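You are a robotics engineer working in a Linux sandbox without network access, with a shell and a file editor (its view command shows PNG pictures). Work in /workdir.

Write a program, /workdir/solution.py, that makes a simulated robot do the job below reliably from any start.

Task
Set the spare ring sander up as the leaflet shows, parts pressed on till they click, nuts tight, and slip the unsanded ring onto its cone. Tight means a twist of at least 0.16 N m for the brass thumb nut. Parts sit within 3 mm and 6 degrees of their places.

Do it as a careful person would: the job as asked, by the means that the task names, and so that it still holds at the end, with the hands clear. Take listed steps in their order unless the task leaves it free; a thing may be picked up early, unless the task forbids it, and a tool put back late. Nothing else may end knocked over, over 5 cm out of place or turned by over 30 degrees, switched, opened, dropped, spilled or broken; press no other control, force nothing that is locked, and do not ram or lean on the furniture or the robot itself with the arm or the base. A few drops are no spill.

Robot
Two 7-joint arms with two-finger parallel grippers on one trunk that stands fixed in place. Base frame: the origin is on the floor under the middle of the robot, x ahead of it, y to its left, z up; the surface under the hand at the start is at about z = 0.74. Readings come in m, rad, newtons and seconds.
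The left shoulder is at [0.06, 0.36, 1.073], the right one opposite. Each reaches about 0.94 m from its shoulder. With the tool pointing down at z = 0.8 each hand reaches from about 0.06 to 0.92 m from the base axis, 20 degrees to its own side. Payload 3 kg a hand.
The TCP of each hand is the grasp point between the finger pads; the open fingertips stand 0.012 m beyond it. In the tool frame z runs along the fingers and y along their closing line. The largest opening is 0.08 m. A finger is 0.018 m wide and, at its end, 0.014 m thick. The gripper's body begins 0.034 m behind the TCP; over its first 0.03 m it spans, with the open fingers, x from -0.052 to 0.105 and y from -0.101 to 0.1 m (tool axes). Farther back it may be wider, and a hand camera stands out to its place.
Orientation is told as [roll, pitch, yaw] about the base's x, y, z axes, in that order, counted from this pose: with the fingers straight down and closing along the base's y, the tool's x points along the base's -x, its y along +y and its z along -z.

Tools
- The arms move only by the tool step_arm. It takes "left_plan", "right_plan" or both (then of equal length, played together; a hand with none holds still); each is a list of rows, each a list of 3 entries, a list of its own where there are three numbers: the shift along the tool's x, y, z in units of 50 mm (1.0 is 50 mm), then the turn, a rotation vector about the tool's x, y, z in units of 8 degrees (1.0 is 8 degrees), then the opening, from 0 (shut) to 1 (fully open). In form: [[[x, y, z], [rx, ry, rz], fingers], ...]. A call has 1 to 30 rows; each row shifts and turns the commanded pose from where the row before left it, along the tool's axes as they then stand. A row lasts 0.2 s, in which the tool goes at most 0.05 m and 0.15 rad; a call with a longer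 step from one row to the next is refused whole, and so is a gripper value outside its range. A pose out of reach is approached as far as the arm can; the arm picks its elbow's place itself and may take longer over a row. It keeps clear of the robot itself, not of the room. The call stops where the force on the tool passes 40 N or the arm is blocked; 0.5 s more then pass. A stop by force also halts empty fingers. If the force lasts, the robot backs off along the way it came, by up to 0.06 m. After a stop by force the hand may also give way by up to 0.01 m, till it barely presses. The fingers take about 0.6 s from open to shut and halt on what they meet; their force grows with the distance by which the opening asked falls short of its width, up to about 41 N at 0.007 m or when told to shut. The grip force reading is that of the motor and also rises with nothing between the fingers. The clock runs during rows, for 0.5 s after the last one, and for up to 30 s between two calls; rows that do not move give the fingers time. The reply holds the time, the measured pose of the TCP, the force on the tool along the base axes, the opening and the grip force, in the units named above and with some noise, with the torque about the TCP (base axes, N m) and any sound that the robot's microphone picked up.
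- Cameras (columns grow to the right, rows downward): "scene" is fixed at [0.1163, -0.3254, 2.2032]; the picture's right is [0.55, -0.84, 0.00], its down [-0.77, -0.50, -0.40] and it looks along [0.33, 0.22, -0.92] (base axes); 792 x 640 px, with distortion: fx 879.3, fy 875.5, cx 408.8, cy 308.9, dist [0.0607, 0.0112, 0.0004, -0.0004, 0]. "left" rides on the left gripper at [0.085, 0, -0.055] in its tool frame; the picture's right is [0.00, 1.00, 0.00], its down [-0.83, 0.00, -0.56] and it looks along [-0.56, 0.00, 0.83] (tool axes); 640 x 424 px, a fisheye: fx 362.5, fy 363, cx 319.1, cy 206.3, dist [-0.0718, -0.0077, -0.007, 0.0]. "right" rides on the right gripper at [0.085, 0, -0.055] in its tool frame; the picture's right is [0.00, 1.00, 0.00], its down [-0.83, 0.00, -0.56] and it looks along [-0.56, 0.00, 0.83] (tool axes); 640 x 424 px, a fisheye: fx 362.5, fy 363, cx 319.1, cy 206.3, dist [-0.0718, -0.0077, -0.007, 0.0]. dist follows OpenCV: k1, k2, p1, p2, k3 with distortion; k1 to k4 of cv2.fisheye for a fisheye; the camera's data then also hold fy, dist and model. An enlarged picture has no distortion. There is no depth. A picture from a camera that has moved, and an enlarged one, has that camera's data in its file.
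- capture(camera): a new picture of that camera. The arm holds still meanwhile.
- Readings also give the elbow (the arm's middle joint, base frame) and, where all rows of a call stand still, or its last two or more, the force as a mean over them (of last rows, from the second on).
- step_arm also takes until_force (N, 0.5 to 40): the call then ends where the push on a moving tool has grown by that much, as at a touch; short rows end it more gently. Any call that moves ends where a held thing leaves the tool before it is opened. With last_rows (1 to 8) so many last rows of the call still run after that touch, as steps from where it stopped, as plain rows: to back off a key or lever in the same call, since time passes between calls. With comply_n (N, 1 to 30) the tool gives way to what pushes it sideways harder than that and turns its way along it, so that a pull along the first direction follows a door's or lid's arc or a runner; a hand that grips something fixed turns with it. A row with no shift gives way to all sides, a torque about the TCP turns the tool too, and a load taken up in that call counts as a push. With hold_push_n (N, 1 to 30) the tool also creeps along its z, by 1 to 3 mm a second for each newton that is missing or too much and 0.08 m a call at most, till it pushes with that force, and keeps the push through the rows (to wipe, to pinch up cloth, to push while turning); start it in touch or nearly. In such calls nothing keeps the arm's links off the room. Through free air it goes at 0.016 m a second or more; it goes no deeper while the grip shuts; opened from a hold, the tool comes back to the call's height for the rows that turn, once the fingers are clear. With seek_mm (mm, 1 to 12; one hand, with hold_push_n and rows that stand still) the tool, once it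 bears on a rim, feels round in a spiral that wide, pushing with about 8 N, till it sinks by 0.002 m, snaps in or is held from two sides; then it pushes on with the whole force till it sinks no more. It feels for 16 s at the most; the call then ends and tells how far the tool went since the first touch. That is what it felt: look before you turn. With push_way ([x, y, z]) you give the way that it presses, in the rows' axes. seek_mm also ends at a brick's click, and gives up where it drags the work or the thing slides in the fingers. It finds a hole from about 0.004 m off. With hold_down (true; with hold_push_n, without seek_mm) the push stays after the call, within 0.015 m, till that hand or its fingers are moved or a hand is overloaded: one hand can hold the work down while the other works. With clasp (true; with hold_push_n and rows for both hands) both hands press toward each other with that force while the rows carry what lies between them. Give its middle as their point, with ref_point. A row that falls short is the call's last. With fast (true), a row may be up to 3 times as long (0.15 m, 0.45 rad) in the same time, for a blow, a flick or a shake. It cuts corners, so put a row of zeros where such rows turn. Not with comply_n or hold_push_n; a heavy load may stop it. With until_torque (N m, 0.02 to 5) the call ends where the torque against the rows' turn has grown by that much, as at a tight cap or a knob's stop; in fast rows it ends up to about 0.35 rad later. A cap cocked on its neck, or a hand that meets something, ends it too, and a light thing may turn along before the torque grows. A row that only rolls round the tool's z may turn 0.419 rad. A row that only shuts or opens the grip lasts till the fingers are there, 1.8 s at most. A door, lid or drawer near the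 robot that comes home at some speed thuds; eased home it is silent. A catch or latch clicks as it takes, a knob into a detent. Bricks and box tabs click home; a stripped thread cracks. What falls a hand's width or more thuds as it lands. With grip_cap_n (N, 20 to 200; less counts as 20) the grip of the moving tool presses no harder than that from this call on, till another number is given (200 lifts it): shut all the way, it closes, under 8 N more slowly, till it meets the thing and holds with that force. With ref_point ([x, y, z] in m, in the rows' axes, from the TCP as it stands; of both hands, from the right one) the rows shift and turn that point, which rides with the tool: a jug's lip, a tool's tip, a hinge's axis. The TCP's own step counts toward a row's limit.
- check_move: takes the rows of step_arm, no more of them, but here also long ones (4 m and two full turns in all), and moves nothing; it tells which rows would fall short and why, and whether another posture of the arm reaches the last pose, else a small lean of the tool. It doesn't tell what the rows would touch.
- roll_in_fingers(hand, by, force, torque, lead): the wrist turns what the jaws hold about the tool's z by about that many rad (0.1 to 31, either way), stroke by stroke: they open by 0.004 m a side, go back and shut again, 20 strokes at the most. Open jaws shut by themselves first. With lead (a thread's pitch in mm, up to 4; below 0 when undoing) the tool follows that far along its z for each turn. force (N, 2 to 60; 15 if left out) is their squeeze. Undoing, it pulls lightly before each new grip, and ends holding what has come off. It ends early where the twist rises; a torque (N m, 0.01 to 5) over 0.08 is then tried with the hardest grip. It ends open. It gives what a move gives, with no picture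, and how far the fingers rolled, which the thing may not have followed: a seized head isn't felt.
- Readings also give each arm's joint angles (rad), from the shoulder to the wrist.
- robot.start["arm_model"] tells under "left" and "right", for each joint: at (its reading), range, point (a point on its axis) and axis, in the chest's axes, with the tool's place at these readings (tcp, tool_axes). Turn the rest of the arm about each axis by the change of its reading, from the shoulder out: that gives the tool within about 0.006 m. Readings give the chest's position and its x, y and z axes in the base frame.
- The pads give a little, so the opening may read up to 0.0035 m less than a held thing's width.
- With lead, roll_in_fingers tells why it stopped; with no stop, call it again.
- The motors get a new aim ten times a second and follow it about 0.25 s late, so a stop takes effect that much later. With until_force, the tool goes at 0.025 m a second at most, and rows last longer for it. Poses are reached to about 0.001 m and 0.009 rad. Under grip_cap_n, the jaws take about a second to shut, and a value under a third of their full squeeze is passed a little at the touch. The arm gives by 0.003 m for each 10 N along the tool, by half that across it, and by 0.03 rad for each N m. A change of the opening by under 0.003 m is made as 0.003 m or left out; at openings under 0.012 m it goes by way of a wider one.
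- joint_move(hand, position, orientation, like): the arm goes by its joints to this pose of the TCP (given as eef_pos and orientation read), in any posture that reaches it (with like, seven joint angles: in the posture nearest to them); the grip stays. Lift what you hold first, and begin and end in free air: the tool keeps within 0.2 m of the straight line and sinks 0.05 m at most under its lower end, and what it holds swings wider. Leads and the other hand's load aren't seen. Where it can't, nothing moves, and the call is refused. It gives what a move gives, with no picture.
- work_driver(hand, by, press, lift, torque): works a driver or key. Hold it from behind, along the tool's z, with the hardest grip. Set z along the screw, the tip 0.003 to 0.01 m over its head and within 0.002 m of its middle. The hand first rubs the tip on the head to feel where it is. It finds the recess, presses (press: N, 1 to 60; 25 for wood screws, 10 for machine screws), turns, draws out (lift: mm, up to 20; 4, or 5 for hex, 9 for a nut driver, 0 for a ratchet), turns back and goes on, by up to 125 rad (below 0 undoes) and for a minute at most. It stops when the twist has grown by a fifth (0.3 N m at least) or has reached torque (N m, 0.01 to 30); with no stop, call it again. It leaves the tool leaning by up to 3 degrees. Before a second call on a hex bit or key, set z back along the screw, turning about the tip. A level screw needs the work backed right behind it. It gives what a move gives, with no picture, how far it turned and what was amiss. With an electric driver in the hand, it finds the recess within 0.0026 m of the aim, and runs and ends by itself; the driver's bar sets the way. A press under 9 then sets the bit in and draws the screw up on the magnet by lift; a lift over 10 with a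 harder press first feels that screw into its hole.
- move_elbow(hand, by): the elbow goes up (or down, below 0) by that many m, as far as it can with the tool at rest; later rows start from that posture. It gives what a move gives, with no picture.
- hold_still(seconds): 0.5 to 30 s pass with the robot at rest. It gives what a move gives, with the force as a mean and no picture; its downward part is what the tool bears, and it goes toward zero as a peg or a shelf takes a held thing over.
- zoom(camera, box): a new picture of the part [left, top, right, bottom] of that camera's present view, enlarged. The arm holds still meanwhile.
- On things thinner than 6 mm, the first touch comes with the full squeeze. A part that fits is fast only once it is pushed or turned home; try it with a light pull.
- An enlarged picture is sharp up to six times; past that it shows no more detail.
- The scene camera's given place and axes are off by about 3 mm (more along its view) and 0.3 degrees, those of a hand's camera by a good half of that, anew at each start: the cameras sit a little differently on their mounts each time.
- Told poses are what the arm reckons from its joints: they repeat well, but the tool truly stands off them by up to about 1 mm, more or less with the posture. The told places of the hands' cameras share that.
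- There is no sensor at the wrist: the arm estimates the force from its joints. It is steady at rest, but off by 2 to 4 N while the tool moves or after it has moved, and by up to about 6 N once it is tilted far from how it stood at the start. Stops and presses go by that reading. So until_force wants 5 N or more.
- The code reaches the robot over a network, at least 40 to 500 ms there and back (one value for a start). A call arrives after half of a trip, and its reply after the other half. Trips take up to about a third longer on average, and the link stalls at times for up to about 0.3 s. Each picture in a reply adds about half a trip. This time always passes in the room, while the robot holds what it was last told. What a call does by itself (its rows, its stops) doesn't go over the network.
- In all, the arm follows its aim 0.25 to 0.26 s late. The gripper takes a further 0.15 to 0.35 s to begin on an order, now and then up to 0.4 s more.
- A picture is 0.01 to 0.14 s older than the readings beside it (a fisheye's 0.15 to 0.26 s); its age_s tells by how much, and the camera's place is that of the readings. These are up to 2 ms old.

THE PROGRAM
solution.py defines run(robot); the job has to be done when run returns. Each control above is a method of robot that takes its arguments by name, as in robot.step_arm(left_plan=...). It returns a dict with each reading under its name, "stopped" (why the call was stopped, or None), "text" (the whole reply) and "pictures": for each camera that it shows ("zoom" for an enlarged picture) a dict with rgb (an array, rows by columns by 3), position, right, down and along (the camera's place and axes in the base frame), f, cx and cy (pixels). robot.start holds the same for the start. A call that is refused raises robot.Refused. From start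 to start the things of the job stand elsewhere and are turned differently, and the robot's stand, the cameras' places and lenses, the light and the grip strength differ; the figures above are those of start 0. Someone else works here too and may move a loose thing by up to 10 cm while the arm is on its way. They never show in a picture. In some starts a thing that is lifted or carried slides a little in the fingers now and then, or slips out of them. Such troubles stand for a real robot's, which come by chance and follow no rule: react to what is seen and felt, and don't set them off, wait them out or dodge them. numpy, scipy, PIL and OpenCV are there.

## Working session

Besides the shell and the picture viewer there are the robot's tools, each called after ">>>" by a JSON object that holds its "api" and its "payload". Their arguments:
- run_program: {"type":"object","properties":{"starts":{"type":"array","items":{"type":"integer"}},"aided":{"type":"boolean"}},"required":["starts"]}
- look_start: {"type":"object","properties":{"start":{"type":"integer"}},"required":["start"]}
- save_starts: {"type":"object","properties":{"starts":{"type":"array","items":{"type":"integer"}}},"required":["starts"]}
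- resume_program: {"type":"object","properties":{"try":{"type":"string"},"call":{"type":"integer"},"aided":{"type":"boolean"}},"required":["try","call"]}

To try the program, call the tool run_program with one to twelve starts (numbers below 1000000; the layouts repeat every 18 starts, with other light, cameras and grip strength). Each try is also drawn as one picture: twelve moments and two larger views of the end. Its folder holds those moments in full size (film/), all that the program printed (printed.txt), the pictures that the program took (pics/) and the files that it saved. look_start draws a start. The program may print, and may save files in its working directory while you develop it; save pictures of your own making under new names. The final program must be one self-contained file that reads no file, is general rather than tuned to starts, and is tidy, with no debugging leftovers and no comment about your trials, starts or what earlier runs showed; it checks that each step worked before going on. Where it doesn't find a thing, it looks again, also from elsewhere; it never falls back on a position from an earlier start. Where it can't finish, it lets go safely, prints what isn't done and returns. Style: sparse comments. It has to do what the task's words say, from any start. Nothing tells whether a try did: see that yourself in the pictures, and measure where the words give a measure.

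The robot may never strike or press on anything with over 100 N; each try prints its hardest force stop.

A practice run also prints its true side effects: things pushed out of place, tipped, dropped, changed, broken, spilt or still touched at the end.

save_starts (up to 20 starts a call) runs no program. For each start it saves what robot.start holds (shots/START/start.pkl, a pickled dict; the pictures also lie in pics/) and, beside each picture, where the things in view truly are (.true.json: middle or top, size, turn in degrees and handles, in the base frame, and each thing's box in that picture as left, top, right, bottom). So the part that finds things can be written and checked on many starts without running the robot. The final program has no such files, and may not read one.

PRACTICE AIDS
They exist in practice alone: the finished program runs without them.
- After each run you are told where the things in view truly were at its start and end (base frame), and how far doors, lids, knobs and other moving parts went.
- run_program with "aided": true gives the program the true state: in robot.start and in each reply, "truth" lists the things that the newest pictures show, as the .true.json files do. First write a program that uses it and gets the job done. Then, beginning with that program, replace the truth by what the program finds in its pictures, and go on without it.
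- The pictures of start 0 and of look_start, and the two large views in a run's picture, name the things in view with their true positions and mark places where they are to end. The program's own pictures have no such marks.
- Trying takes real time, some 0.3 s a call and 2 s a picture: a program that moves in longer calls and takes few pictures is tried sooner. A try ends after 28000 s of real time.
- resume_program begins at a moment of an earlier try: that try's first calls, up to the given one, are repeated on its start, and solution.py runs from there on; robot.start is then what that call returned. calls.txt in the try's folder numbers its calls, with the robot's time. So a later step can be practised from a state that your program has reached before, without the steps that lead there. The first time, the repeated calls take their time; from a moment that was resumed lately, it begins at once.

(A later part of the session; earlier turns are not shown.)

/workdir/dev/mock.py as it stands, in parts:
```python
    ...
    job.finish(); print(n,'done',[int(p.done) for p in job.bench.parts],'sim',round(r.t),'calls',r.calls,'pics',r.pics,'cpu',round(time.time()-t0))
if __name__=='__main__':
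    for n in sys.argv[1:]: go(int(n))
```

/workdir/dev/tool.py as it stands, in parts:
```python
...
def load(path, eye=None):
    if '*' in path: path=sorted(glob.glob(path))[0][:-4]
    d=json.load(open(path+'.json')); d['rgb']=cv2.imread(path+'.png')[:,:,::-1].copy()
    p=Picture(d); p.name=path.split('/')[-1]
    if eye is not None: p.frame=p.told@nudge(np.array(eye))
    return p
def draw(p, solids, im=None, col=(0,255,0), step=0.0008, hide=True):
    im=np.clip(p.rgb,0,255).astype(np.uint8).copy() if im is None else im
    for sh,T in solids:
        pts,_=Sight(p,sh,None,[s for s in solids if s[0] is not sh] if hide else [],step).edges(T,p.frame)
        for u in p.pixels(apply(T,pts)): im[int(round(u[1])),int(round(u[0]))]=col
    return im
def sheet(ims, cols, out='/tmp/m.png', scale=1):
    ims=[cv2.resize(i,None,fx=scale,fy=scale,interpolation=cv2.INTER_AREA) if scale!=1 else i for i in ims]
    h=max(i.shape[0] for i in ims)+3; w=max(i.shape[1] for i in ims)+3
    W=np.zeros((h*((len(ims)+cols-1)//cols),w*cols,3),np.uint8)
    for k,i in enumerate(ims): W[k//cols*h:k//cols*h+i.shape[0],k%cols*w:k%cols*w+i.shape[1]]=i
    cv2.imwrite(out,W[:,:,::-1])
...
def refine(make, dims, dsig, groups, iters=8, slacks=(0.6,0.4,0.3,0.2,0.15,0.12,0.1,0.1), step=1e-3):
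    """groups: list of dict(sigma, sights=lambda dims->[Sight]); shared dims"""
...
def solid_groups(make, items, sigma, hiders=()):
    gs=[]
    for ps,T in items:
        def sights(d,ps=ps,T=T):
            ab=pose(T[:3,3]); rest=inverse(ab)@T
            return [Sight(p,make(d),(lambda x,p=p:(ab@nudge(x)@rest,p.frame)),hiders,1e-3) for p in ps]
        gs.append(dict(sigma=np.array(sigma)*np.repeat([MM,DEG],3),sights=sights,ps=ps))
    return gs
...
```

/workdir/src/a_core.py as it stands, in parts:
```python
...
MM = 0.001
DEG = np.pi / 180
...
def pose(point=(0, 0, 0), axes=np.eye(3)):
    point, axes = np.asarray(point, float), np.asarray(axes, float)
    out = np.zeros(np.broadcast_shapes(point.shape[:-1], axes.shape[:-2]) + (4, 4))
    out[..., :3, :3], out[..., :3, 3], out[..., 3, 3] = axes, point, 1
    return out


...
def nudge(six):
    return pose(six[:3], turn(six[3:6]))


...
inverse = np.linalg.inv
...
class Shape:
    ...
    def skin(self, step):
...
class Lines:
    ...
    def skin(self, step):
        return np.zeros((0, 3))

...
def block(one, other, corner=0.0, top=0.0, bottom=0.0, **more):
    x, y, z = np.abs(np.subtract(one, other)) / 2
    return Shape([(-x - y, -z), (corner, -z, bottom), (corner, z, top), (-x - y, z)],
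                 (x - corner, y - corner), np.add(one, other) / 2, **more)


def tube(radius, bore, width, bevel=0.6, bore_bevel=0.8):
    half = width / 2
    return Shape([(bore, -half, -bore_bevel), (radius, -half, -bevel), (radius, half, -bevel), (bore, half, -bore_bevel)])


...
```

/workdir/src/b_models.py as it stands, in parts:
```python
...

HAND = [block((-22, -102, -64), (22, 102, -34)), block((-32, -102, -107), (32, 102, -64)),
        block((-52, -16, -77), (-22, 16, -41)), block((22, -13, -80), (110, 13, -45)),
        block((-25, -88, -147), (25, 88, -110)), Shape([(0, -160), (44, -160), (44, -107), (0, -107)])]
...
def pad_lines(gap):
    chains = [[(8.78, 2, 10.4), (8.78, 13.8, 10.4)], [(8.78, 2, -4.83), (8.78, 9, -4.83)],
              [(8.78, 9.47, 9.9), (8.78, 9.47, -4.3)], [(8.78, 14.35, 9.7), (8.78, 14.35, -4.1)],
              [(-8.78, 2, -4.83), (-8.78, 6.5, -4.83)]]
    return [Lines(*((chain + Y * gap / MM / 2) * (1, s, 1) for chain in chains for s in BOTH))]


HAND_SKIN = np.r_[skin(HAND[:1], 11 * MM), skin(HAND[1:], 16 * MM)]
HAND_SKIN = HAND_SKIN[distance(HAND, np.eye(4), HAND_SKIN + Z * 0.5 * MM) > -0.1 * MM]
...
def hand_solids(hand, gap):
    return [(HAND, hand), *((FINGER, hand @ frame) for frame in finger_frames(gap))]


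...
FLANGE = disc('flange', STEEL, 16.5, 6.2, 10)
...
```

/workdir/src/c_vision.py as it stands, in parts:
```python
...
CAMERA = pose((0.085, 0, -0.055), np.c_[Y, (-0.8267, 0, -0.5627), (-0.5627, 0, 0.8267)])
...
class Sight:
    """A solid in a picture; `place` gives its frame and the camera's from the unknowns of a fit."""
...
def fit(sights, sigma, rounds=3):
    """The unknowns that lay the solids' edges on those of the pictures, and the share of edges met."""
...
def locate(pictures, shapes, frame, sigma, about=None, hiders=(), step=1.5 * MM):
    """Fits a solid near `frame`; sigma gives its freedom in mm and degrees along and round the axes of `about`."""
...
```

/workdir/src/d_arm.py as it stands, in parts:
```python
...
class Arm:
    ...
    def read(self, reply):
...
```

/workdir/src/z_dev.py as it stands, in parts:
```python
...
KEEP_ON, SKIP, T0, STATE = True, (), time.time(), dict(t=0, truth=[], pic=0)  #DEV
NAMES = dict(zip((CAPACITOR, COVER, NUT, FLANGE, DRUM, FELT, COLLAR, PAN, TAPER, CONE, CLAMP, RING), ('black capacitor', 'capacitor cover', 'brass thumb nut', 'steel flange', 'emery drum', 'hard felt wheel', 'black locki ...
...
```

>>> {"api": "run_program", "payload": {"starts": [0,7,10], "aided": true}}

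```text
start 0: the program ran to its end; ended at 412 s after 234 calls; force stops 0; side effects: none; picture: runs/011_start0/film.png
truly, at the start (base frame, m): blue dust pan middle [0.694, -0.442, 0.758], turned -9.0 degrees; unsanded ring middle [0.562, -0.33, 0.759], turned 90.0 degrees; steel flange middle [0.562, 0.17, 0.765], turned -90.0 degrees; emery drum middle [0.562, 0.355, 0.774], turned -90.0 degrees; hard felt wheel middle [0.562, 0.23, 0.772], turned -90.0 degrees; steel flange middle [0.562, 0.295, 0.765], turned -90.0 degrees; capacitor cover middle [0.794, 0.223, 0.761], turned 61.0 degrees; steel taper middle [0.562, -0.027, 0.76], turned -118.0 degrees; sandpaper cone middle [0.562, -0.18, 0.761], turned 90.0 degrees; brass clamp ring middle [0.562, -0.275, 0.762], turned -180.0 degrees; black locking collar middle [0.562, 0.105, 0.761], turned 0.0 degrees; black capacitor middle [0.82, 0.389, 0.753], turned -22.0 degrees; brass thumb nut middle [0.723, 0.422, 0.748], turned 116.0 degrees; brass thumb nut middle [0.367, 0.169, 0.748], turned 14.0 degrees
truly, at the end (base frame, m): blue dust pan middle [0.694, -0.442, 0.758], turned -9.0 degrees; unsanded ring middle [0.562, -0.33, 0.759], turned 90.0 degrees; steel flange middle [0.635, 0.492, 0.757], turned 121.0 degrees; emery drum middle [0.666, 0.248, 0.767], turned 180.0 degrees; hard felt wheel middle [0.562, 0.23, 0.772], turned -90.0 degrees; steel flange middle [0.693, 0.314, 0.757], turned 150.0 degrees; capacitor cover middle [0.794, 0.223, 0.761], turned 61.0 degrees; steel taper middle [0.562, -0.027, 0.76], turned -118.0 degrees; sandpaper cone middle [0.562, -0.18, 0.761], turned 90.0 degrees; brass clamp ring middle [0.562, -0.275, 0.762], turned -180.0 degrees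; black locking collar middle [0.562, 0.105, 0.761], turned 0.0 degrees; black capacitor middle [0.82, 0.389, 0.753], turned -22.0 degrees; brass thumb nut middle [0.723, 0.422, 0.748], turned 116.0 degrees; brass thumb nut middle [0.367, 0.169, 0.748], turned 14.0 degrees; large plain band middle [0.552, 0.624, 0.745], turned -50.0 degrees
flange: it does not go on
flange: it is not seen in the fingers
emery drum: it is not seen in the fingers
emery drum: it is not seen in the fingers
flange: it is not seen in the fingers
flange: it is not seen in the fingers
Not done: capacitor, capacitor cover, thumb nut, thumb nut, flange, emery drum, felt wheel, flange, locking collar, dust pan, steel taper, sandpaper cone, clamp ring, unsanded ring

start 7: the program ran to its end; ended at 293 s after 197 calls; force stops 0; side effects: none; picture: runs/011_start7/film.png
truly, at the start (base frame, m): blue dust pan middle [0.651, -0.475, 0.758], turned -164.0 degrees; unsanded ring middle [0.562, -0.33, 0.759], turned 90.0 degrees; steel flange middle [0.562, 0.17, 0.765], turned -90.0 degrees; emery drum middle [0.562, 0.355, 0.774], turned -90.0 degrees; hard felt wheel middle [0.562, 0.23, 0.772], turned -90.0 degrees; steel flange middle [0.562, 0.295, 0.765], turned -90.0 degrees; capacitor cover middle [0.735, 0.466, 0.761], turned -140.0 degrees; steel taper middle [0.562, -0.027, 0.76], turned -118.0 degrees; sandpaper cone middle [0.562, -0.18, 0.761], turned 90.0 degrees; brass clamp ring middle [0.562, -0.275, 0.762], turned -180.0 degrees; black locking collar middle [0.562, 0.105, 0.761], turned 0.0 degrees; black capacitor middle [0.823, 0.303, 0.753], turned -154.0 degrees; brass thumb nut middle [0.738, 0.311, 0.748], turned -46.0 degrees; brass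 thumb nut middle [0.673, 0.182, 0.748], turned -178.0 degrees
truly, at the end (base frame, m): blue dust pan middle [0.651, -0.475, 0.758], turned -164.0 degrees; unsanded ring middle [0.562, -0.33, 0.759], turned 90.0 degrees; steel flange middle [0.578, 0.492, 0.757], turned -61.0 degrees; emery drum middle [0.667, 0.368, 0.767], turned 120.0 degrees; hard felt wheel middle [0.562, 0.23, 0.772], turned -90.0 degrees; steel flange middle [0.668, 0.277, 0.757], turned 180.0 degrees; capacitor cover middle [0.735, 0.466, 0.761], turned -140.0 degrees; steel taper middle [0.562, -0.027, 0.76], turned -118.0 degrees; sandpaper cone middle [0.562, -0.18, 0.761], turned 90.0 degrees; brass clamp ring middle [0.562, -0.275, 0.762], turned -180.0 degrees; black locking collar middle [0.562, 0.105, 0.761], turned 0.0 degrees; black capacitor middle [0.823, 0.303, 0.753], turned -154.0 degrees; brass thumb nut middle [0.738, 0.311, 0.748], turned -46.0 degrees; brass thumb nut middle [0.673, 0.182, 0.748], turned -178.0 degrees; large plain band middle [0.552, 0.624, 0.745], turned -50.0 degrees
flange: it is not seen in the fingers
flange: it is not seen in the fingers
emery drum: it is not seen in the fingers
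emery drum: it is not seen in the fingers
flange: it is not seen in the fingers
flange: it is not seen in the fingers
Not done: capacitor, capacitor cover, thumb nut, thumb nut, flange, emery drum, felt wheel, flange, locking collar, dust pan, steel taper, sandpaper cone, clamp ring, unsanded ring

start 10: the program ran to its end; ended at 201 s after 74 calls; force stops 0; side effects: none; picture: runs/011_start10/film.png
truly, at the start (base frame, m): blue dust pan middle [0.598, -0.497, 0.758], turned 173.0 degrees; unsanded ring middle [0.612, -0.38, 0.759], turned 90.0 degrees; steel flange middle [0.612, 0.12, 0.765], turned -90.0 degrees; emery drum middle [0.612, 0.305, 0.774], turned -90.0 degrees; hard felt wheel middle [0.612, 0.18, 0.772], turned -90.0 degrees; steel flange middle [0.612, 0.245, 0.765], turned -90.0 degrees; capacitor cover middle [0.795, 0.392, 0.761], turned -139.0 degrees; steel taper middle [0.612, -0.077, 0.76], turned -118.0 degrees; sandpaper cone middle [0.612, -0.23, 0.761], turned 90.0 degrees; brass clamp ring middle [0.612, -0.325, 0.762], turned -180.0 degrees; black locking collar middle [0.612, 0.055, 0.761], turned 0.0 degrees; black capacitor middle [0.873, 0.072, 0.753], turned 166.0 degrees; brass thumb nut middle [0.815, 0.169, 0.748], turned -164.0 degrees; brass thumb nut middle [0.736, -0.096, 0.748], turned 0.0 degrees
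truly, at the end (base frame, m): blue dust pan middle [0.598, -0.497, 0.758], turned 173.0 degrees; unsanded ring middle [0.612, -0.38, 0.759], turned 90.0 degrees; steel flange middle [0.612, 0.12, 0.765], turned -90.0 degrees; emery drum middle [0.612, 0.305, 0.774], turned -90.0 degrees; hard felt wheel middle [0.612, 0.18, 0.772], turned -90.0 degrees; steel flange middle [0.612, 0.245, 0.765], turned -90.0 degrees; capacitor cover middle [0.795, 0.392, 0.761], turned -139.0 degrees; steel taper middle [0.612, -0.077, 0.76], turned -118.0 degrees; sandpaper cone middle [0.612, -0.23, 0.761], turned 90.0 degrees; brass clamp ring middle [0.612, -0.325, 0.762], turned -180.0 degrees; black locking collar middle [0.612, 0.055, 0.761], turned 0.0 degrees; brass thumb nut middle [0.736, -0.096, 0.748], turned 0.0 degrees
Stopped: it was not found
Not done: capacitor, capacitor cover, thumb nut, thumb nut, flange, emery drum, felt wheel, flange, locking collar, dust pan, steel taper, sandpaper cone, clamp ring, unsanded ring
```

```bash
cd /workdir; head -110 runs/011_start0/log.txt | cut -c1-170
```

```text
11 eye left [1.00 -2.60 -1.40 4.50 -1.50 2.00] 0.98
29 eye right [0.60 1.30 -1.00 0.50 -1.10 2.20] 0.98
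29 fit MOTOR [10 12 22] share 0.62 moved [-7.87 -0.37 -0.04] [0.00 0.00 0.26] at [737.1 49.6 740.0] 0.26
29 fit MOTOR [10 12 22] share 0.62 moved [-0.02 0.02 -0.01] [0.00 0.00 0.00] at [737.1 49.7 740.0] 0.27
29 fit LEAFLET_RIM [10 12 22] share 0.49 moved [4.11 4.96 0.00] [0.00 0.00 -0.09] at [846.2 -255.4 740.0] 2.91
29 fit LEAFLET_RIM [10 12 22] share 0.49 moved [0.03 -0.04 0.00] [0.00 0.00 0.01] at [846.3 -255.4 740.0] 2.91
45 fit TOP [25 27] share 0.59 moved [0.78 -0.21 -0.52] [0.00 0.00 -0.11] at [737.9 49.4 739.4] 0.16
45 == find dust pan
45 spots None [[0.64 [692.9 -444.6]]]
55 local [[0.53 [694.9 -442.6]]]
55 fit dust pan [31] share 0.94 moved [-1.77 0.64 -0.36] [0.00 0.00 5.75] true-est [0.87 -0.09 0.93]
55 == find capacitor
55 spots None [[0.64 [821.9 386.4]] [0.64 [821.9 386.4]] [0.56 [818.9 386.4]]]
65 local [[0.55 [823.9 388.4]] [0.55 [823.9 388.4]] [0.49 [823.9 388.4]]]
65 fit capacitor [35] share 0.86 moved [-2.38 0.66 -0.03] [0.00 0.00 -6.76] true-est [-1.51 -0.10 0.60]
65 fit capacitor [35] share 0.86 moved [-2.38 0.66 -0.03] [0.00 0.00 -6.76] true-est [-1.51 -0.10 0.60]
65 fit capacitor [35] share 0.45 moved [-6.29 2.84 -0.26] [0.00 0.00 -5.09] true-est [2.40 -2.28 -2.18]
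65 fit capacitor [35] share 0.45 moved [-6.28 2.84 -0.26] [0.00 0.00 -5.10] true-est [2.39 -2.28 -2.17]
65 fit capacitor [35] share 0.28 moved [5.44 4.38 0.06] [0.00 0.00 4.50] true-est [2.67 -3.83 -6.49]
65 fit capacitor [35] share 0.28 moved [5.44 4.38 0.06] [0.00 0.00 4.50] true-est [2.67 -3.83 -6.49]
65 == find capacitor cover
65 spots None [[0.46 [800.9 221.4]] [0.46 [800.9 221.4]] [0.42 [800.9 221.4]]]
71 local [[0.46 [796.9 220.4]] [0.46 [796.9 220.4]] [0.45 [796.9 220.4]]]
71 fit capacitor cover [38] share 0.37 moved [-3.41 3.39 -0.31] [0.00 0.00 1.12] true-est [0.51 -0.83 -1.52]
71 fit capacitor cover [38] share 0.32 moved [-1.60 2.41 -0.24] [0.00 0.00 1.11] true-est [-1.30 0.15 -1.59]
71 fit capacitor cover [38] share 0.61 moved [-2.44 2.76 0.20] [0.00 0.00 0.92] true-est [-0.46 -0.21 0.37]
71 fit capacitor cover [38] share 0.30 moved [-2.12 5.21 -0.13] [0.00 0.00 0.81] true-est [-0.77 -2.65 0.70]
71 == find thumb nut
71 spots None [[0.77 [722.9 422.4]] [0.77 [722.9 422.4]] [0.76 [722.9 419.4]]]
77 local [[0.79 [721.9 421.4]] [0.79 [721.9 421.4]] [0.79 [721.9 421.4]]]
77 fit thumb nut [41] share 0.64 moved [1.56 0.17 0.28] [0.00 0.00 -0.00] true-est [-0.45 0.39 0.28]
77 fit thumb nut [41] share 0.41 moved [0.92 0.89 0.01] [0.00 0.00 -0.00] true-est [0.18 -0.33 0.55]
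77 fit thumb nut [41] share 0.24 moved [-1.63 -1.15 0.04] [0.00 0.00 -3.99] true-est [2.74 1.70 -2.29]
77 == find thumb nut
77 spots None [[0.68 [368.9 167.4]] [0.68 [368.9 167.4]] [0.67 [368.9 167.4]]]
83 local [[0.75 [367.9 169.4]] [0.75 [367.9 169.4]] [0.75 [367.9 169.4]]]
83 fit thumb nut [44] share 0.29 moved [-2.16 -4.83 0.11] [0.00 0.00 8.10] true-est [1.27 4.38 -2.36]
83 fit thumb nut [44] share 0.54 moved [-0.48 -1.14 0.31] [0.00 0.00 -0.00] true-est [-0.41 0.69 0.25]
83 fit thumb nut [44] share 0.39 moved [-1.28 -0.16 0.02] [0.00 0.00 -0.00] true-est [0.39 -0.28 0.55]
83 == carry flange left -90/-15 > -90/-15 True 1.14
93 fit SHAFT [46 48] share 0.62 moved [0.29 0.84 0.42] [0.00 0.00 0.01] at [738.2 50.3 739.8] 0.16
97 fit flange [50] share 0.88 moved [0.85 0.81 0.68] [0.00 0.00 1.82] true-est [-1.06 0.23 0.39]
100 approach left 0.17 push -0.60 of 10 F [1.30 -0.80 -0.60] False
100 settle 0.17 0.14
102 gripped 32.7 for 33.0
106 fit flange [56] share 0.91 moved [0.10 0.27 1.45] [-0.62 -1.41 -0.93] true-est [-0.55 0.84 1.73]
108 settle 8.70 0.50
109 settle 0.48 0.45
110 settle 0.61 0.38
118 approach left 35.7 push -2.01 of 8 F [3.20 -2.00 -4.30] True
120 approach left 29.9 push -3.16 of 8 F [-0.90 -3.20 -4.70] True
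122 approach left 24.6 push -1.86 of 8 F [-0.90 -1.90 -4.60] True
124 approach left 22.1 push -1.29 of 8 F [-0.30 -1.30 -1.10] True
127 approach left 5.92 push 0.32 of 8 F [-1.70 0.30 -0.80] True
130 approach left 2.02 push 0.30 of 8 F [-0.90 0.30 1.00] True
130 fit flange [67] share 0.00 moved [0.00 0.00 0.00] [0.00 0.00 0.00] true-est [0.53 1.24 1.77]
130 fit flange [67] share 0.00 moved [0.00 0.00 0.00] [0.00 0.00 0.00] true-est [0.53 1.24 1.77]
135 fit flange [69] share 0.89 moved [-0.59 0.43 0.90] [-1.26 -2.19 -1.44] true-est [-0.20 1.45 2.73]
137 settle 8.82 0.24
138 settle 0.29 0.43
139 settle 0.43 0.50
143 approach left 69.5 push 3.47 of 8 F [0.80 3.50 -2.60] True
145 approach left 69.7 push 3.58 of 8 F [-0.30 3.60 -1.70] True
151 STOPPED stopped in row 3 (left hand): it sank and bears again, or is held from two sides; the commanded pose is now the measured one
151 felt -1.48 [-1.52 -1.48 -2.70]
151 fit flange [77] share 0.35 moved [0.49 0.14 0.59] [-0.45 -0.22 -0.34] true-est [0.49 1.94 3.49]
151 fit flange [77] share 0.00 moved [-5.40 0.21 6.53] [-0.73 -5.31 -0.81] true-est [0.70 9.44 7.56]
157 fit flange [79] share 0.97 moved [-1.24 0.40 1.38] [-1.26 -0.93 -1.08] true-est [0.46 2.98 3.96]
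159 settle 8.71 0.14
160 settle 1.23 0.29
161 settle 1.28 0.21
165 approach left 69.9 push 0.39 of 8 F [0.80 0.40 -0.30] True
167 approach left 69.9 push 0.19 of 8 F [0.50 0.20 -0.10] True
171 STOPPED stopped in row 3 (left hand): it sank and bears again, or is held from two sides; the commanded pose is now the measured one
171 felt 59.6 [-1.72 59.6 -3.50]
171 fit flange [87] share 0.44 moved [-0.56 0.25 0.98] [-0.95 0.20 -0.68] true-est [0.63 3.72 4.67]
174 TROUBLE flange it does not go on
176 fit flange [90] share 0.29 moved [-1.65 0.04 -1.93] [-0.15 -1.28 -0.09] true-est [3.97 3.88 2.99]
176 fit flange [90] share 0.43 moved [1.99 0.06 -0.44] [-0.24 -4.02 -0.22] true-est [2.39 1.46 4.76]
181 approach left -0.57 push -0.88 of 6 F [-0.10 1.70 -0.80] False
184 == carry flange left -120/-15 > -90/-15 True 0.24
187 fit flange [96] share 0.57 moved [2.66 2.51 0.13] [0.00 0.00 -2.80] true-est [-0.84 1.82 1.14]
191 approach left 0.56 push 0.59 of 10 F [0.20 0.40 0.60] False
191 settle 0.69 0.15
192 settle 0.65 0.15
193 settle 0.76 0.15
196 gripped 32.9 for 33.0
200 fit flange [105] share 0.00 moved [0.00 0.00 0.00] [0.00 0.00 0.00] true-est [-0.02 1.76 0.32]
200 fit flange [105] share 0.00 moved [0.00 0.00 0.00] [0.00 0.00 0.00] true-est [-0.02 1.76 0.32]
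200 TROUBLE flange it is not seen in the fingers
203 fit flange [107] share 0.00 moved [0.00 0.00 0.00] [0.00 0.00 0.00] true-est [0.91 0.80 0.15]
203 fit flange [107] share 0.00 moved [0.00 0.00 0.00] [0.00 0.00 0.00] true-est [0.91 0.80 0.15]
207 approach left 1.31 push 2.18 of 6 F [0.00 -0.30 2.20] False
210 == carry flange left -120/-15 > -90/-15 True 0.24
213 fit flange [113] share 0.65 moved [2.16 -1.95 0.42] [0.00 0.00 -1.45] true-est [0.24 1.74 0.85]
217 approach left 0.08 push 0.67 of 10 F [0.00 -1.10 0.70] False
217 settle 0.49 0.08
218 settle 0.53 0.08
219 settle 1.23 0.08
222 gripped 32.7 for 33.0
226 fit flange [122] share 0.00 moved [0.00 0.00 0.00] [0.00 0.00 0.00] true-est [-0.50 2.41 1.07]
226 fit flange [122] share 0.00 moved [0.00 0.00 0.00] [0.00 0.00 0.00] true-est [-0.50 2.41 1.07]
226 TROUBLE flange it is not seen in the fingers
229 fit flange [124] share 0.00 moved [0.00 0.00 0.00] [0.00 0.00 0.00] true-est [1.36 1.24 1.04]
229 fit flange [124] share 0.00 moved [0.00 0.00 0.00] [0.00 0.00 0.00] true-est [1.36 1.24 1.04]
233 approach left 0.47 push 0.45 of 6 F [0.50 -1.10 0.50] False
236 == carry emery drum left -90/-15 > -90/-15 True 0.21
239 fit emery drum [130] share 0.94 moved [0.82 2.31 1.73] [0.00 0.00 -0.02] true-est [-0.87 -1.27 -1.66]
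243 approach left -0.31 push -0.47 of 10 F [-0.40 1.60 -0.40] False
243 settle 0.79 0.34
```

```bash
cd /workdir/dev; cat > show.py <<'E'
"""show.py run pic[:k] ... -> overlay of logged fits"""
from tool import *
import sol
def fits(run): return [json.loads(l) for l in open(f'/workdir/runs/{run}/fits.jsonl')]
def shapes_of(name): return next((k.shapes for k in NAMES if k.name==name),None) or getattr(sol,name)
def picture(run,f,j=0):
    n=f['pics'][j]; path=[g for g in glob.glob(f'/workdir/runs/{run}/pics/{n+OFF:03d}_*.png')][0][:-4]
    p=load(path); p.frame=np.array(f['cams'][j]); p.hand=p.told@inverse(CAMERA); h=[np.array(x) for x in f['hiders'][j]]
    p.hiders=[(s,T) for (s,_),T in zip(hand_solids(np.eye(4),0),h)]; p.number=n
    return p
OFF=0
if __name__=='__main__':
    ims=[]; size=int(os.environ.get('S',640))
    for a in sys.argv[1:]:
        if '_start' in a: run=a; F=fits(run); continue
        n,*k=a.split(':'); fs=[f for f in F if int(n) in f['pics']]; f=fs[int(k[0])] if k else max(fs,key=lambda f:f['share'])
        p=picture(run,f,f['pics'].index(int(n))); im=draw(p,[(shapes_of(f['name']),np.array(f['frame']))],step=float(os.environ.get('STEP',.0008)))
        if size!=640: im=cv2.resize(im,(size,size*im.shape[0]//im.shape[1]),interpolation=cv2.INTER_AREA)
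        ims.append(im)
    sheet(ims,int(os.environ.get('C',2)))
E
cd ..; python3 - <<'E'
s=open('src/b_models.py').read()
s=s.replace("""HAND = [block((-22, -102, -64), (22, 102, -34)), block((-32, -102, -107), (32, 102, -64)),
        block((-52, -16, -77), (-22, 16, -41)), block((22, -13, -80), (110, 13, -45)),""","""HAND = [block((22, -13, -80), (110, 13, -45)), block((-22, -102, -64), (22, 102, -34)),
        block((-32, -102, -107), (32, 102, -64)), block((-52, -16, -77), (-22, 16, -41)),""")
s=s.replace("skin(HAND[:1], 11 * MM), skin(HAND[1:], 16 * MM)","skin(HAND[:2], 11 * MM), skin(HAND[2:], 16 * MM)")
s=s.replace("    return [(HAND, hand), *(","    \"\"\"What hides things from the hand's own camera.\"\"\"\n    return [(HAND[1:2], hand), *(")
open('src/b_models.py','w').write(s)
E
ls runs/011_start0/pics | grep png | sed -n 10,22p | paste -sd' '; sed -n 55,72p runs/011_start0/calls.log | cut -c1-260; cd dev; rm -f /tmp/m.png; python3 show.py 011_start0 56 79
```

```text
024_zoom.png 025_zoom.png 026_right.png 030_zoom.png 033_zoom.png 037_right.png 038_zoom.png 042_left.png 043_zoom.png 046_left.png 047_zoom.png 050_left.png 051_zoom.png
106 55 l [737.1 257.0 837.2] -90/-15 F [-0.50 0.10 0.60] op 32.7 q [0.36 0.73 -0.30 1.66 0.64 0.84 -1.88] room 1.49 elbow [4.78 44.3 5.51] W 268 [left joints allow a turn about the tool's z of: [2.618, -4.189]]
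106 56 picture
108 57 l [738.7 257.5 838.4] -91/-14 F [1.20 -0.50 -0.80] op 32.7 q [0.37 0.74 -0.31 1.63 0.61 0.87 -1.87] room 1.56 elbow [4.20 45.2 6.23] W 274 [left joints allow a turn about the tool's z of: [2.618, -4.189]]
109 58 l [738.7 248.5 838.0] -91/-13 F [0.30 0.70 -0.80] op 32.7 q [0.39 0.74 -0.31 1.63 0.60 0.86 -1.84] room 1.54 elbow [6.03 45.9 6.00] W 278 [left joints allow a turn about the tool's z of: [2.618, -4.189]]
110 59 l [738.8 248.9 838.7] -91/-14 F [1.70 1.70 -1.60] op 32.7 q [0.38 0.74 -0.31 1.63 0.61 0.86 -1.85] room 1.56 elbow [5.40 44.9 5.86] W 282 [left joints allow a turn about the tool's z of: [2.618, -4.189]]
111 60 l [737.8 249.0 837.7] -91/-14 F [0.30 1.40 -1.40] op 32.7 q [0.38 0.74 -0.31 1.64 0.61 0.85 -1.85] room 1.52 elbow [5.39 45.4 5.99] W 286 [left joints allow a turn about the tool's z of: [2.618, -4.189]]
118 61 l [737.2 207.0 837.0] -91/-14 F [3.50 -0.60 -5.70] op 32.7 q [0.42 0.76 -0.29 1.61 0.59 0.85 -1.78] room 1.54 elbow [7.77 41.6 4.53] W 306 [left joints allow a turn about the tool's z of: [2.618, -4.014] stopped in row 29 (left hand): the force on the t
120 62 l [737.0 201.2 837.1] -91/-14 F [-0.60 -1.80 -6.10] op 32.7 q [0.43 0.76 -0.28 1.60 0.59 0.85 -1.77] room 1.55 elbow [7.58 40.7 4.83] W 316 [left joints allow a turn about the tool's z of: [2.618, -4.014] stopped in row 7 (left hand): the force on the t
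122 63 l [737.2 195.9 837.0] -91/-14 F [-0.60 -0.50 -6.00] op 32.7 q [0.43 0.76 -0.28 1.60 0.58 0.85 -1.76] room 1.54 elbow [7.86 40.2 5.06] W 324 [left joints allow a turn about the tool's z of: [2.618, -4.014] stopped in row 7 (left hand): the force on the t
124 64 l [737.3 193.4 836.9] -91/-13 F [0.00 0.10 -2.50] op 32.7 q [0.43 0.76 -0.28 1.59 0.58 0.85 -1.75] room 1.54 elbow [7.87 40.1 4.81] W 331 [left joints allow a turn about the tool's z of: [2.618, -4.014] stopped in row 5 (left hand): the force on the too
127 65 l [737.3 177.2 836.8] -91/-13 F [-1.40 1.70 -2.20] op 32.7 q [0.45 0.77 -0.27 1.58 0.57 0.85 -1.73] room 1.54 elbow [8.19 38.6 5.02] W 342 [left joints allow a turn about the tool's z of: [2.618, -4.014] stopped in row 12 (left hand): the force on the t
130 66 l [737.3 173.3 836.6] -91/-14 F [-0.60 1.70 -0.40] op 32.7 q [0.45 0.77 -0.26 1.58 0.58 0.84 -1.72] room 1.53 elbow [8.29 37.3 4.39] W 352 [left joints allow a turn about the tool's z of: [2.618, -4.014] stopped in row 7 (left hand): the force on the to
130 67 picture
135 68 l [736.4 257.1 836.2] -91/-14 F [0.50 -1.80 -0.60] op 32.7 q [0.34 0.73 -0.27 1.64 0.57 0.85 -1.85] room 1.54 elbow [3.98 39.6 4.85] W 372 [left joints allow a turn about the tool's z of: [2.618, -4.189]]
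135 69 picture
137 70 l [738.7 257.9 839.5] -92/-12/1 F [1.50 0.30 -2.50] op 32.7 q [0.35 0.74 -0.29 1.61 0.52 0.88 -1.82] room 1.64 elbow [4.23 41.8 4.85] W 380 [left joints allow a turn about the tool's z of: [2.443, -4.189]]
138 71 l [739.1 248.9 839.1] -93/-11 F [0.70 0.00 -0.30] op 32.7 q [0.36 0.74 -0.28 1.61 0.52 0.87 -1.81] room 1.61 elbow [5.26 41.0 4.17] W 385 [left joints allow a turn about the tool's z of: [2.618, -4.189]]
139 72 l [739.2 249.1 838.9] -92/-12/1 F [0.40 0.00 -0.30] op 32.7 q [0.36 0.74 -0.28 1.61 0.53 0.87 -1.82] room 1.62 elbow [5.45 40.5 5.17] W 389 [left joints allow a turn about the tool's z of: [2.618, -4.189]]Traceback (most recent call last):
  File "/workdir/dev/show.py", line 17, in <module>
    p=picture(run,f,f['pics'].index(int(n))); im=draw(p,[(shapes_of(f['name']),np.array(f['frame']))],step=float(os.environ.get('STEP',.0008)))
  File "/workdir/dev/show.py", line 7, in picture
    n=f['pics'][j]; path=[g for g in glob.glob(f'/workdir/runs/{run}/pics/{n+OFF:03d}_*.png')][0][:-4]
                         ~~~~~~~~~~~~~~~~~~~~~~~~~~~~~~~~~~~~~~~~~~~~~~~~~~~~~~~~~~~~~~~~~~~~~^^^
IndexError: list index out of range
```

```bash
cd /workdir; head -32 runs/011_start0/calls.txt | cut -c1-110; head -30 runs/011_start0/calls.log | cut -c1-60; ls runs/011_start0/pics | grep png | head -12| paste -sd' '
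```

```text
1 3.0 s step_arm
2 5.0 s step_arm
3 6.7 s step_arm
4 7.6 s step_arm
5 7.9 s zoom
6 9.6 s step_arm
7 10.6 s step_arm
8 10.9 s zoom
9 11.3 s zoom
10 11.9 s capture
11 15.0 s step_arm
12 15.2 s capture
13 19.9 s step_arm
14 23.1 s step_arm
15 24.7 s step_arm
16 25.7 s step_arm
17 26.0 s zoom
18 27.9 s step_arm
19 28.9 s step_arm
20 29.2 s zoom
21 29.6 s zoom
22 30.2 s capture
23 37.9 s step_arm
24 42.3 s step_arm
25 42.6 s zoom
26 45.3 s step_arm
27 45.6 s zoom
28 51.8 s step_arm
29 55.2 s step_arm
30 55.5 s capture
31 56.2 s zoom
32 61.2 s step_arm
3 1 r [329.6 -560.4 1119.5] 0/0 F [-1.30 1.80 0.90] op 79.9 
5 2 l [633.7 359.8 1134.0] -0/25 F [0.10 0.30 -1.40] op 79.9
7 3 l [633.5 360.0 1134.0] -0/25 F [0.10 0.60 -1.40] op 24.6
8 4 l [633.5 359.9 1134.0] -0/25 F [0.00 0.50 -1.60] op 24.6
8 5 picture
10 6 l [633.5 360.0 1134.0] -0/25 F [0.10 0.50 -1.30] op 79.
11 7 l [633.5 359.9 1134.0] -0/25 F [0.10 0.40 -1.50] op 79.
11 8 picture
11 9 picture
11 10 picture
15 11 l [633.1 19.0 1134.0] -0/25 F [0.10 1.50 -1.70] op 79.
15 12 picture
20 13 l [327.6 559.4 1119.2] 0/0 F [-1.20 0.30 -0.80] op 79.
23 14 r [634.1 -359.9 1134.7] -0/25 F [-0.60 1.30 1.10] op 7
25 15 r [634.3 -360.1 1134.2] -0/25 F [-0.40 1.00 1.20] op 2
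26 16 r [634.3 -360.1 1134.2] -0/25 F [-0.30 0.90 1.20] op 2
26 17 picture
28 18 r [634.3 -360.1 1134.2] -0/25 F [-0.30 0.90 1.10] op 7
29 19 r [634.3 -360.1 1134.2] -0/25 F [-0.10 0.70 1.30] op 7
29 20 picture
29 21 picture
29 22 picture
38 23 r [329.6 -559.9 1120.6] 0/-0 F [-0.20 1.70 0.80] op 79
42 24 l [738.9 107.4 961.5] 90/51 F [-0.20 0.30 -1.20] op 79
42 25 picture
45 26 l [737.0 66.6 982.2] 90/17 F [1.10 0.00 -0.70] op 79.9
45 27 picture
52 28 l [330.7 560.2 1119.4] -0/0 F [-0.60 -0.10 -0.80] op 7
55 29 r [685.1 -444.8 923.9] -0/17 F [1.30 1.00 1.90] op 79.
55 30 picture
000_left.png 000_right.png 000_scene.png 006_zoom.png 010_zoom.png 011_zoom.png 012_left.png 014_left.png 021_zoom.png 024_zoom.png 025_zoom.png 026_right.png
```

```bash
cd /workdir/dev; python3 - <<'E'
s=open('show.py').read()
s=s.replace("path=[g for g in glob.glob(f'/workdir/runs/{run}/pics/{n+OFF:03d}_*.png')][0][:-4]","path=pic_path(run,n)")
s=s.replace("OFF=0\n","""def pic_path(run,n):
    nums=[int(l.split()[1]) for l in open(f'/workdir/runs/{run}/calls.log') if l.split()[2:3]==['picture']]
    files=sorted(glob.glob(f'/workdir/runs/{run}/pics/*.png'),key=lambda f:int(os.path.basename(f).split('_')[0]))[3:]
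    return files[nums.index(n)][:-4]
""")
open('show.py','w').write(s)
E
python3 show.py 011_start0 56 79; ls -la /tmp/m.png
```

```text
-rw-r--r-- 1 agent agent 827732 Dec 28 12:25 /tmp/m.png
```

View /tmp/m.png

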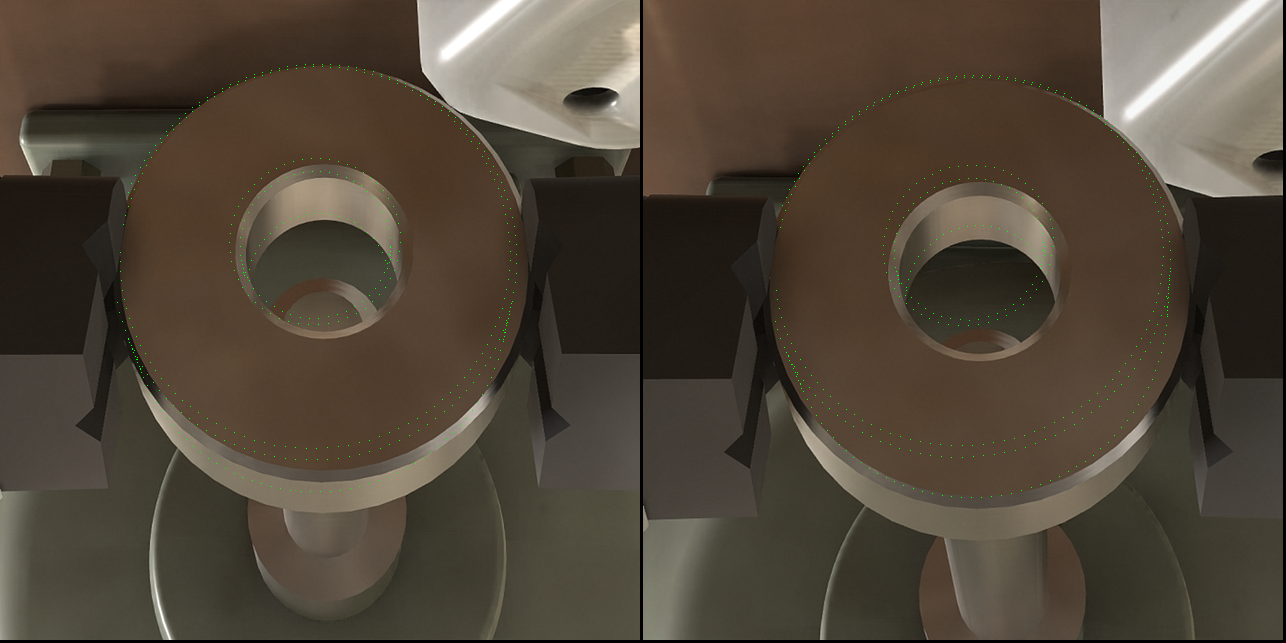

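```bash
cd /workdir/dev; cat > t15.py <<'E'
from show import *
run='011_start0'; F=fits(run); ims=[]
for f in F:
    if f['name'] in('flange','emery drum') and f['sigma'][1]==.2 and f['sigma'][0]==2:
        p=picture(run,f); T0=np.array(f['frame']); sh=shapes_of(f['name'])
        T,q=locate([p],sh,T0,(3,.3,3,1,3,1),p.hand@pose(Z*.006),[],MM)
        print(f['name'],f['pics'],round(q,2),'true-est',(f['true']-T[:3,3])*1000,'in hand',(inverse(p.hand)@T)[:3,3]*1000,(inverse(p.hand)@T)[:3,2]/DEG)
        ims.append(draw(p,[(sh,T)]))
sheet([ims[0],ims[-1]],2)
E
rm /tmp/m.png; python3 t15.py
```

```text
flange [56] 0.88 true-est [-1.2  -3.   -0.53] in hand [-0.78  0.05  8.46] [ 55.58   0.05 -13.91]
flange [67] 0.48 true-est [-0.37 -1.41 -0.19] in hand [-1.66 -0.63  9.24] [ 54.88  -1.72 -16.39]
flange [69] 0.76 true-est [-0.88 -3.05 -0.24] in hand [-0.75 -0.14  8.53] [ 55.63  -2.7  -13.45]
flange [77] 0.32 true-est [0.17 2.37 1.79] in hand [-4.72 -1.27 11.92] [ 55.94  -3.08 -12.02]
flange [79] 0.68 true-est [-0.23 -2.71 -0.47] in hand [-0.7  -0.28  8.62] [ 55.69  -3.77 -12.97]
flange [87] 0.5 true-est [-0.3  -1.05  0.34] in hand [-1.69 -0.62 10.28] [ 55.85  -5.17 -11.75]
flange [90] 0.3 true-est [2.64 2.35 3.02] in hand [-5.87 -1.69 13.36] [ 55.98  -4.99 -11.2 ]
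flange [105] 0.92 true-est [-1.   -2.65 -0.9 ] in hand [-0.07 -0.02  4.06] [ 55.42   0.35 -14.53]
flange [107] 0.91 true-est [-2.15 -2.77 -0.7 ] in hand [-0.08 -0.02  4.07] [ 55.43   0.37 -14.51]
flange [122] 0.89 true-est [-0.86 -2.67 -0.41] in hand [0.15 0.06 3.23] [ 55.34  -0.39 -14.85]
flange [124] 0.91 true-est [-1.69 -2.64 -0.74] in hand [0.12 0.06 3.24] [ 55.34  -0.4  -14.86]
emery drum [139] 0.88 true-est [-0.69 -1.8  -0.51] in hand [ 0.33 -0.06  2.18] [ 55.93   0.43 -12.44]
emery drum [141] 0.93 true-est [ 0.01 -1.25 -0.02] in hand [0.27 0.03 2.11] [ 56.02  -0.09 -12.02]
emery drum [156] 0.93 true-est [-0.52 -1.47 -0.56] in hand [1.89 0.04 5.03] [56.44 -0.02 -9.86]
emery drum [158] 0.94 true-est [ 0.14 -1.61 -0.32] in hand [1.83 0.03 5.37] [56.72  0.13 -8.08]
emery drum [173] 0.91 true-est [-0.48 -1.79 -0.02] in hand [-2.87 -0.04  3.78] [ 56.39   0.14 -10.17]
emery drum [175] 0.91 true-est [-0.95 -2.2  -0.19] in hand [-2.88 -0.03  3.79] [ 56.39   0.1  -10.17]
flange [191] 0.82 true-est [-0.61 -2.31 -2.18] in hand [2.03 0.04 7.51] [57.2  -0.12  3.29]
flange [193] 0.76 true-est [ 1.75  1.44 -1.54] in hand [2.03 0.07 7.52] [57.2  -0.3   3.26]
flange [209] 0.86 true-est [-0.54 -2.05 -0.67] in hand [4.24 0.03 0.13] [57.3   0.28 -0.07]
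flange [211] 0.9 true-est [-2.18 -0.43 -1.29] in hand [4.3  0.04 1.29] [57.3   0.08 -0.15]
flange [226] 0.86 true-est [-0.46 -1.91 -0.94] in hand [2.77 0.01 0.81] [57.29 -0.83 -0.64]
flange [228] 0.89 true-est [-2.5  -0.62 -0.95] in hand [2.77 0.02 0.81] [57.29 -0.91 -0.67]
```

```bash
cd /workdir/dev; grep -n "eye\|fit \(TOP\|SHAFT\)" ../runs/011_start{7,10}/log.txt | cut -c1-150; sed -n 50,54p ../runs/011_start0/calls.log | cut -c1-90; cat > t16.py <<'E'
from show import *
run='011_start0'; F=fits(run)
g=lambda n:[f for f in F if n in f['pics']][0]
a,b=picture(run,g(50)),picture(run,g(56)); T0=np.array(g(50)['frame'])
for nm,p in (('hover',a),):
    T,q=locate([p],FLANGE.shapes,T0,(3,3,5,1,0,3),None,[],MM); print(nm,q,T[:3,3]*1000,g(50)['true'])
def make(d): return [tube(*d)]
for n in (56,105):
    p=picture(run,g(n)); T,q=locate([p],FLANGE.shapes,np.array(g(n)['frame']),(3,.3,3,1,3,1),p.hand@pose(Z*.006),[],MM)
    gs=solid_groups(make,[([p],T)],(3,3,3,2,2,2)); refine(make,(16.5,6.2,10,.6,.8),(0,1,1,.5,.5),gs)
ps=[load(pic_path(run,n)) for n in (5,8,9)]
for ops in ((24.6,79.9),(24,80)):
    ss=[Sight(p,pad_lines(o*MM),lambda six:(np.eye(4),CAMERA@nudge(six)),step=.0007) for p,o in zip(ps,(ops[0],ops[1],ops[1]))]
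    six,q=fit(ss,[1.3*MM]*3+[.17*DEG]*3); print(ops,six*1000,q)
ims=[]
for s in ss:
    s.picture.frame=CAMERA@nudge(six); ims.append(draw(s.picture,[(s.shapes,np.eye(4))],step=.0005))
sheet(ims,3,scale=.8)
E
rm /tmp/m.png; python3 t16.py
```

```text
../runs/011_start7/log.txt:1:9 eye left [0.30 1.00 -0.10 1.20 -0.30 1.10] 0.98
../runs/011_start7/log.txt:2:25 eye right [-1.50 0.80 2.10 2.70 0.40 1.80] 0.98
../runs/011_start7/log.txt:7:40 fit TOP [25 27] share 0.57 moved [1.93 -0.51 1.34] [0.00 0.00 0.17] at [738.2 49.4 741.4] 0.03
../runs/011_start7/log.txt:41:81 fit SHAFT [46 48] share 0.57 moved [-0.71 1.28 -1.95] [0.00 0.00 -0.16] at [737.4 50.7 739.4] -0.13
../runs/011_start10/log.txt:1:12 eye left [1.20 0.30 4.00 0.90 -3.00 4.10] 0.98
../runs/011_start10/log.txt:2:30 eye right [-1.10 0.00 -0.10 1.60 -4.40 -0.30] 0.98
../runs/011_start10/log.txt:7:45 fit TOP [24 26] share 0.47 moved [1.69 1.20 -0.42] [0.00 0.00 0.04] at [786.9 -0.18 739.6] -0.06
97 50 picture
99 51 l [562.7 301.0 782.7] -88/-15 F [-0.40 0.70 1.10] op 44.0 q [0.35 0.47 -0.23 2.30 0.
100 52 l [562.8 301.2 773.4] -88/-15 F [0.90 -0.10 0.50] op 44.0 q [0.34 0.49 -0.21 2.29 0
102 53 l [562.7 301.3 773.4] -88/-15 F [0.30 0.10 -1.20] op 32.7 q [0.34 0.49 -0.21 2.29 0
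104 54 l [562.6 301.7 833.1] -88/-15 F [0.40 0.90 -0.30] op 32.7 q [0.43 0.34 -0.33 2.34 0
hover 0.8462997674942017 [562.56 297.57 766.8 ] [0.562, 0.295, 0.765]
dims [16.5, 6.16, 9.82, 0.6, 0.8] met 0.825
dims [16.5, 6.17, 9.86, 0.6, 0.8] met 0.846
(24.6, 79.9) [ 1.04 -2.56 -1.35  4.49 -1.52  1.99] 0.9842934012413025
(24, 80) [ 0.54 -2.59 -1.37  4.29  2.12  0.37] 0.9146164059638977
```

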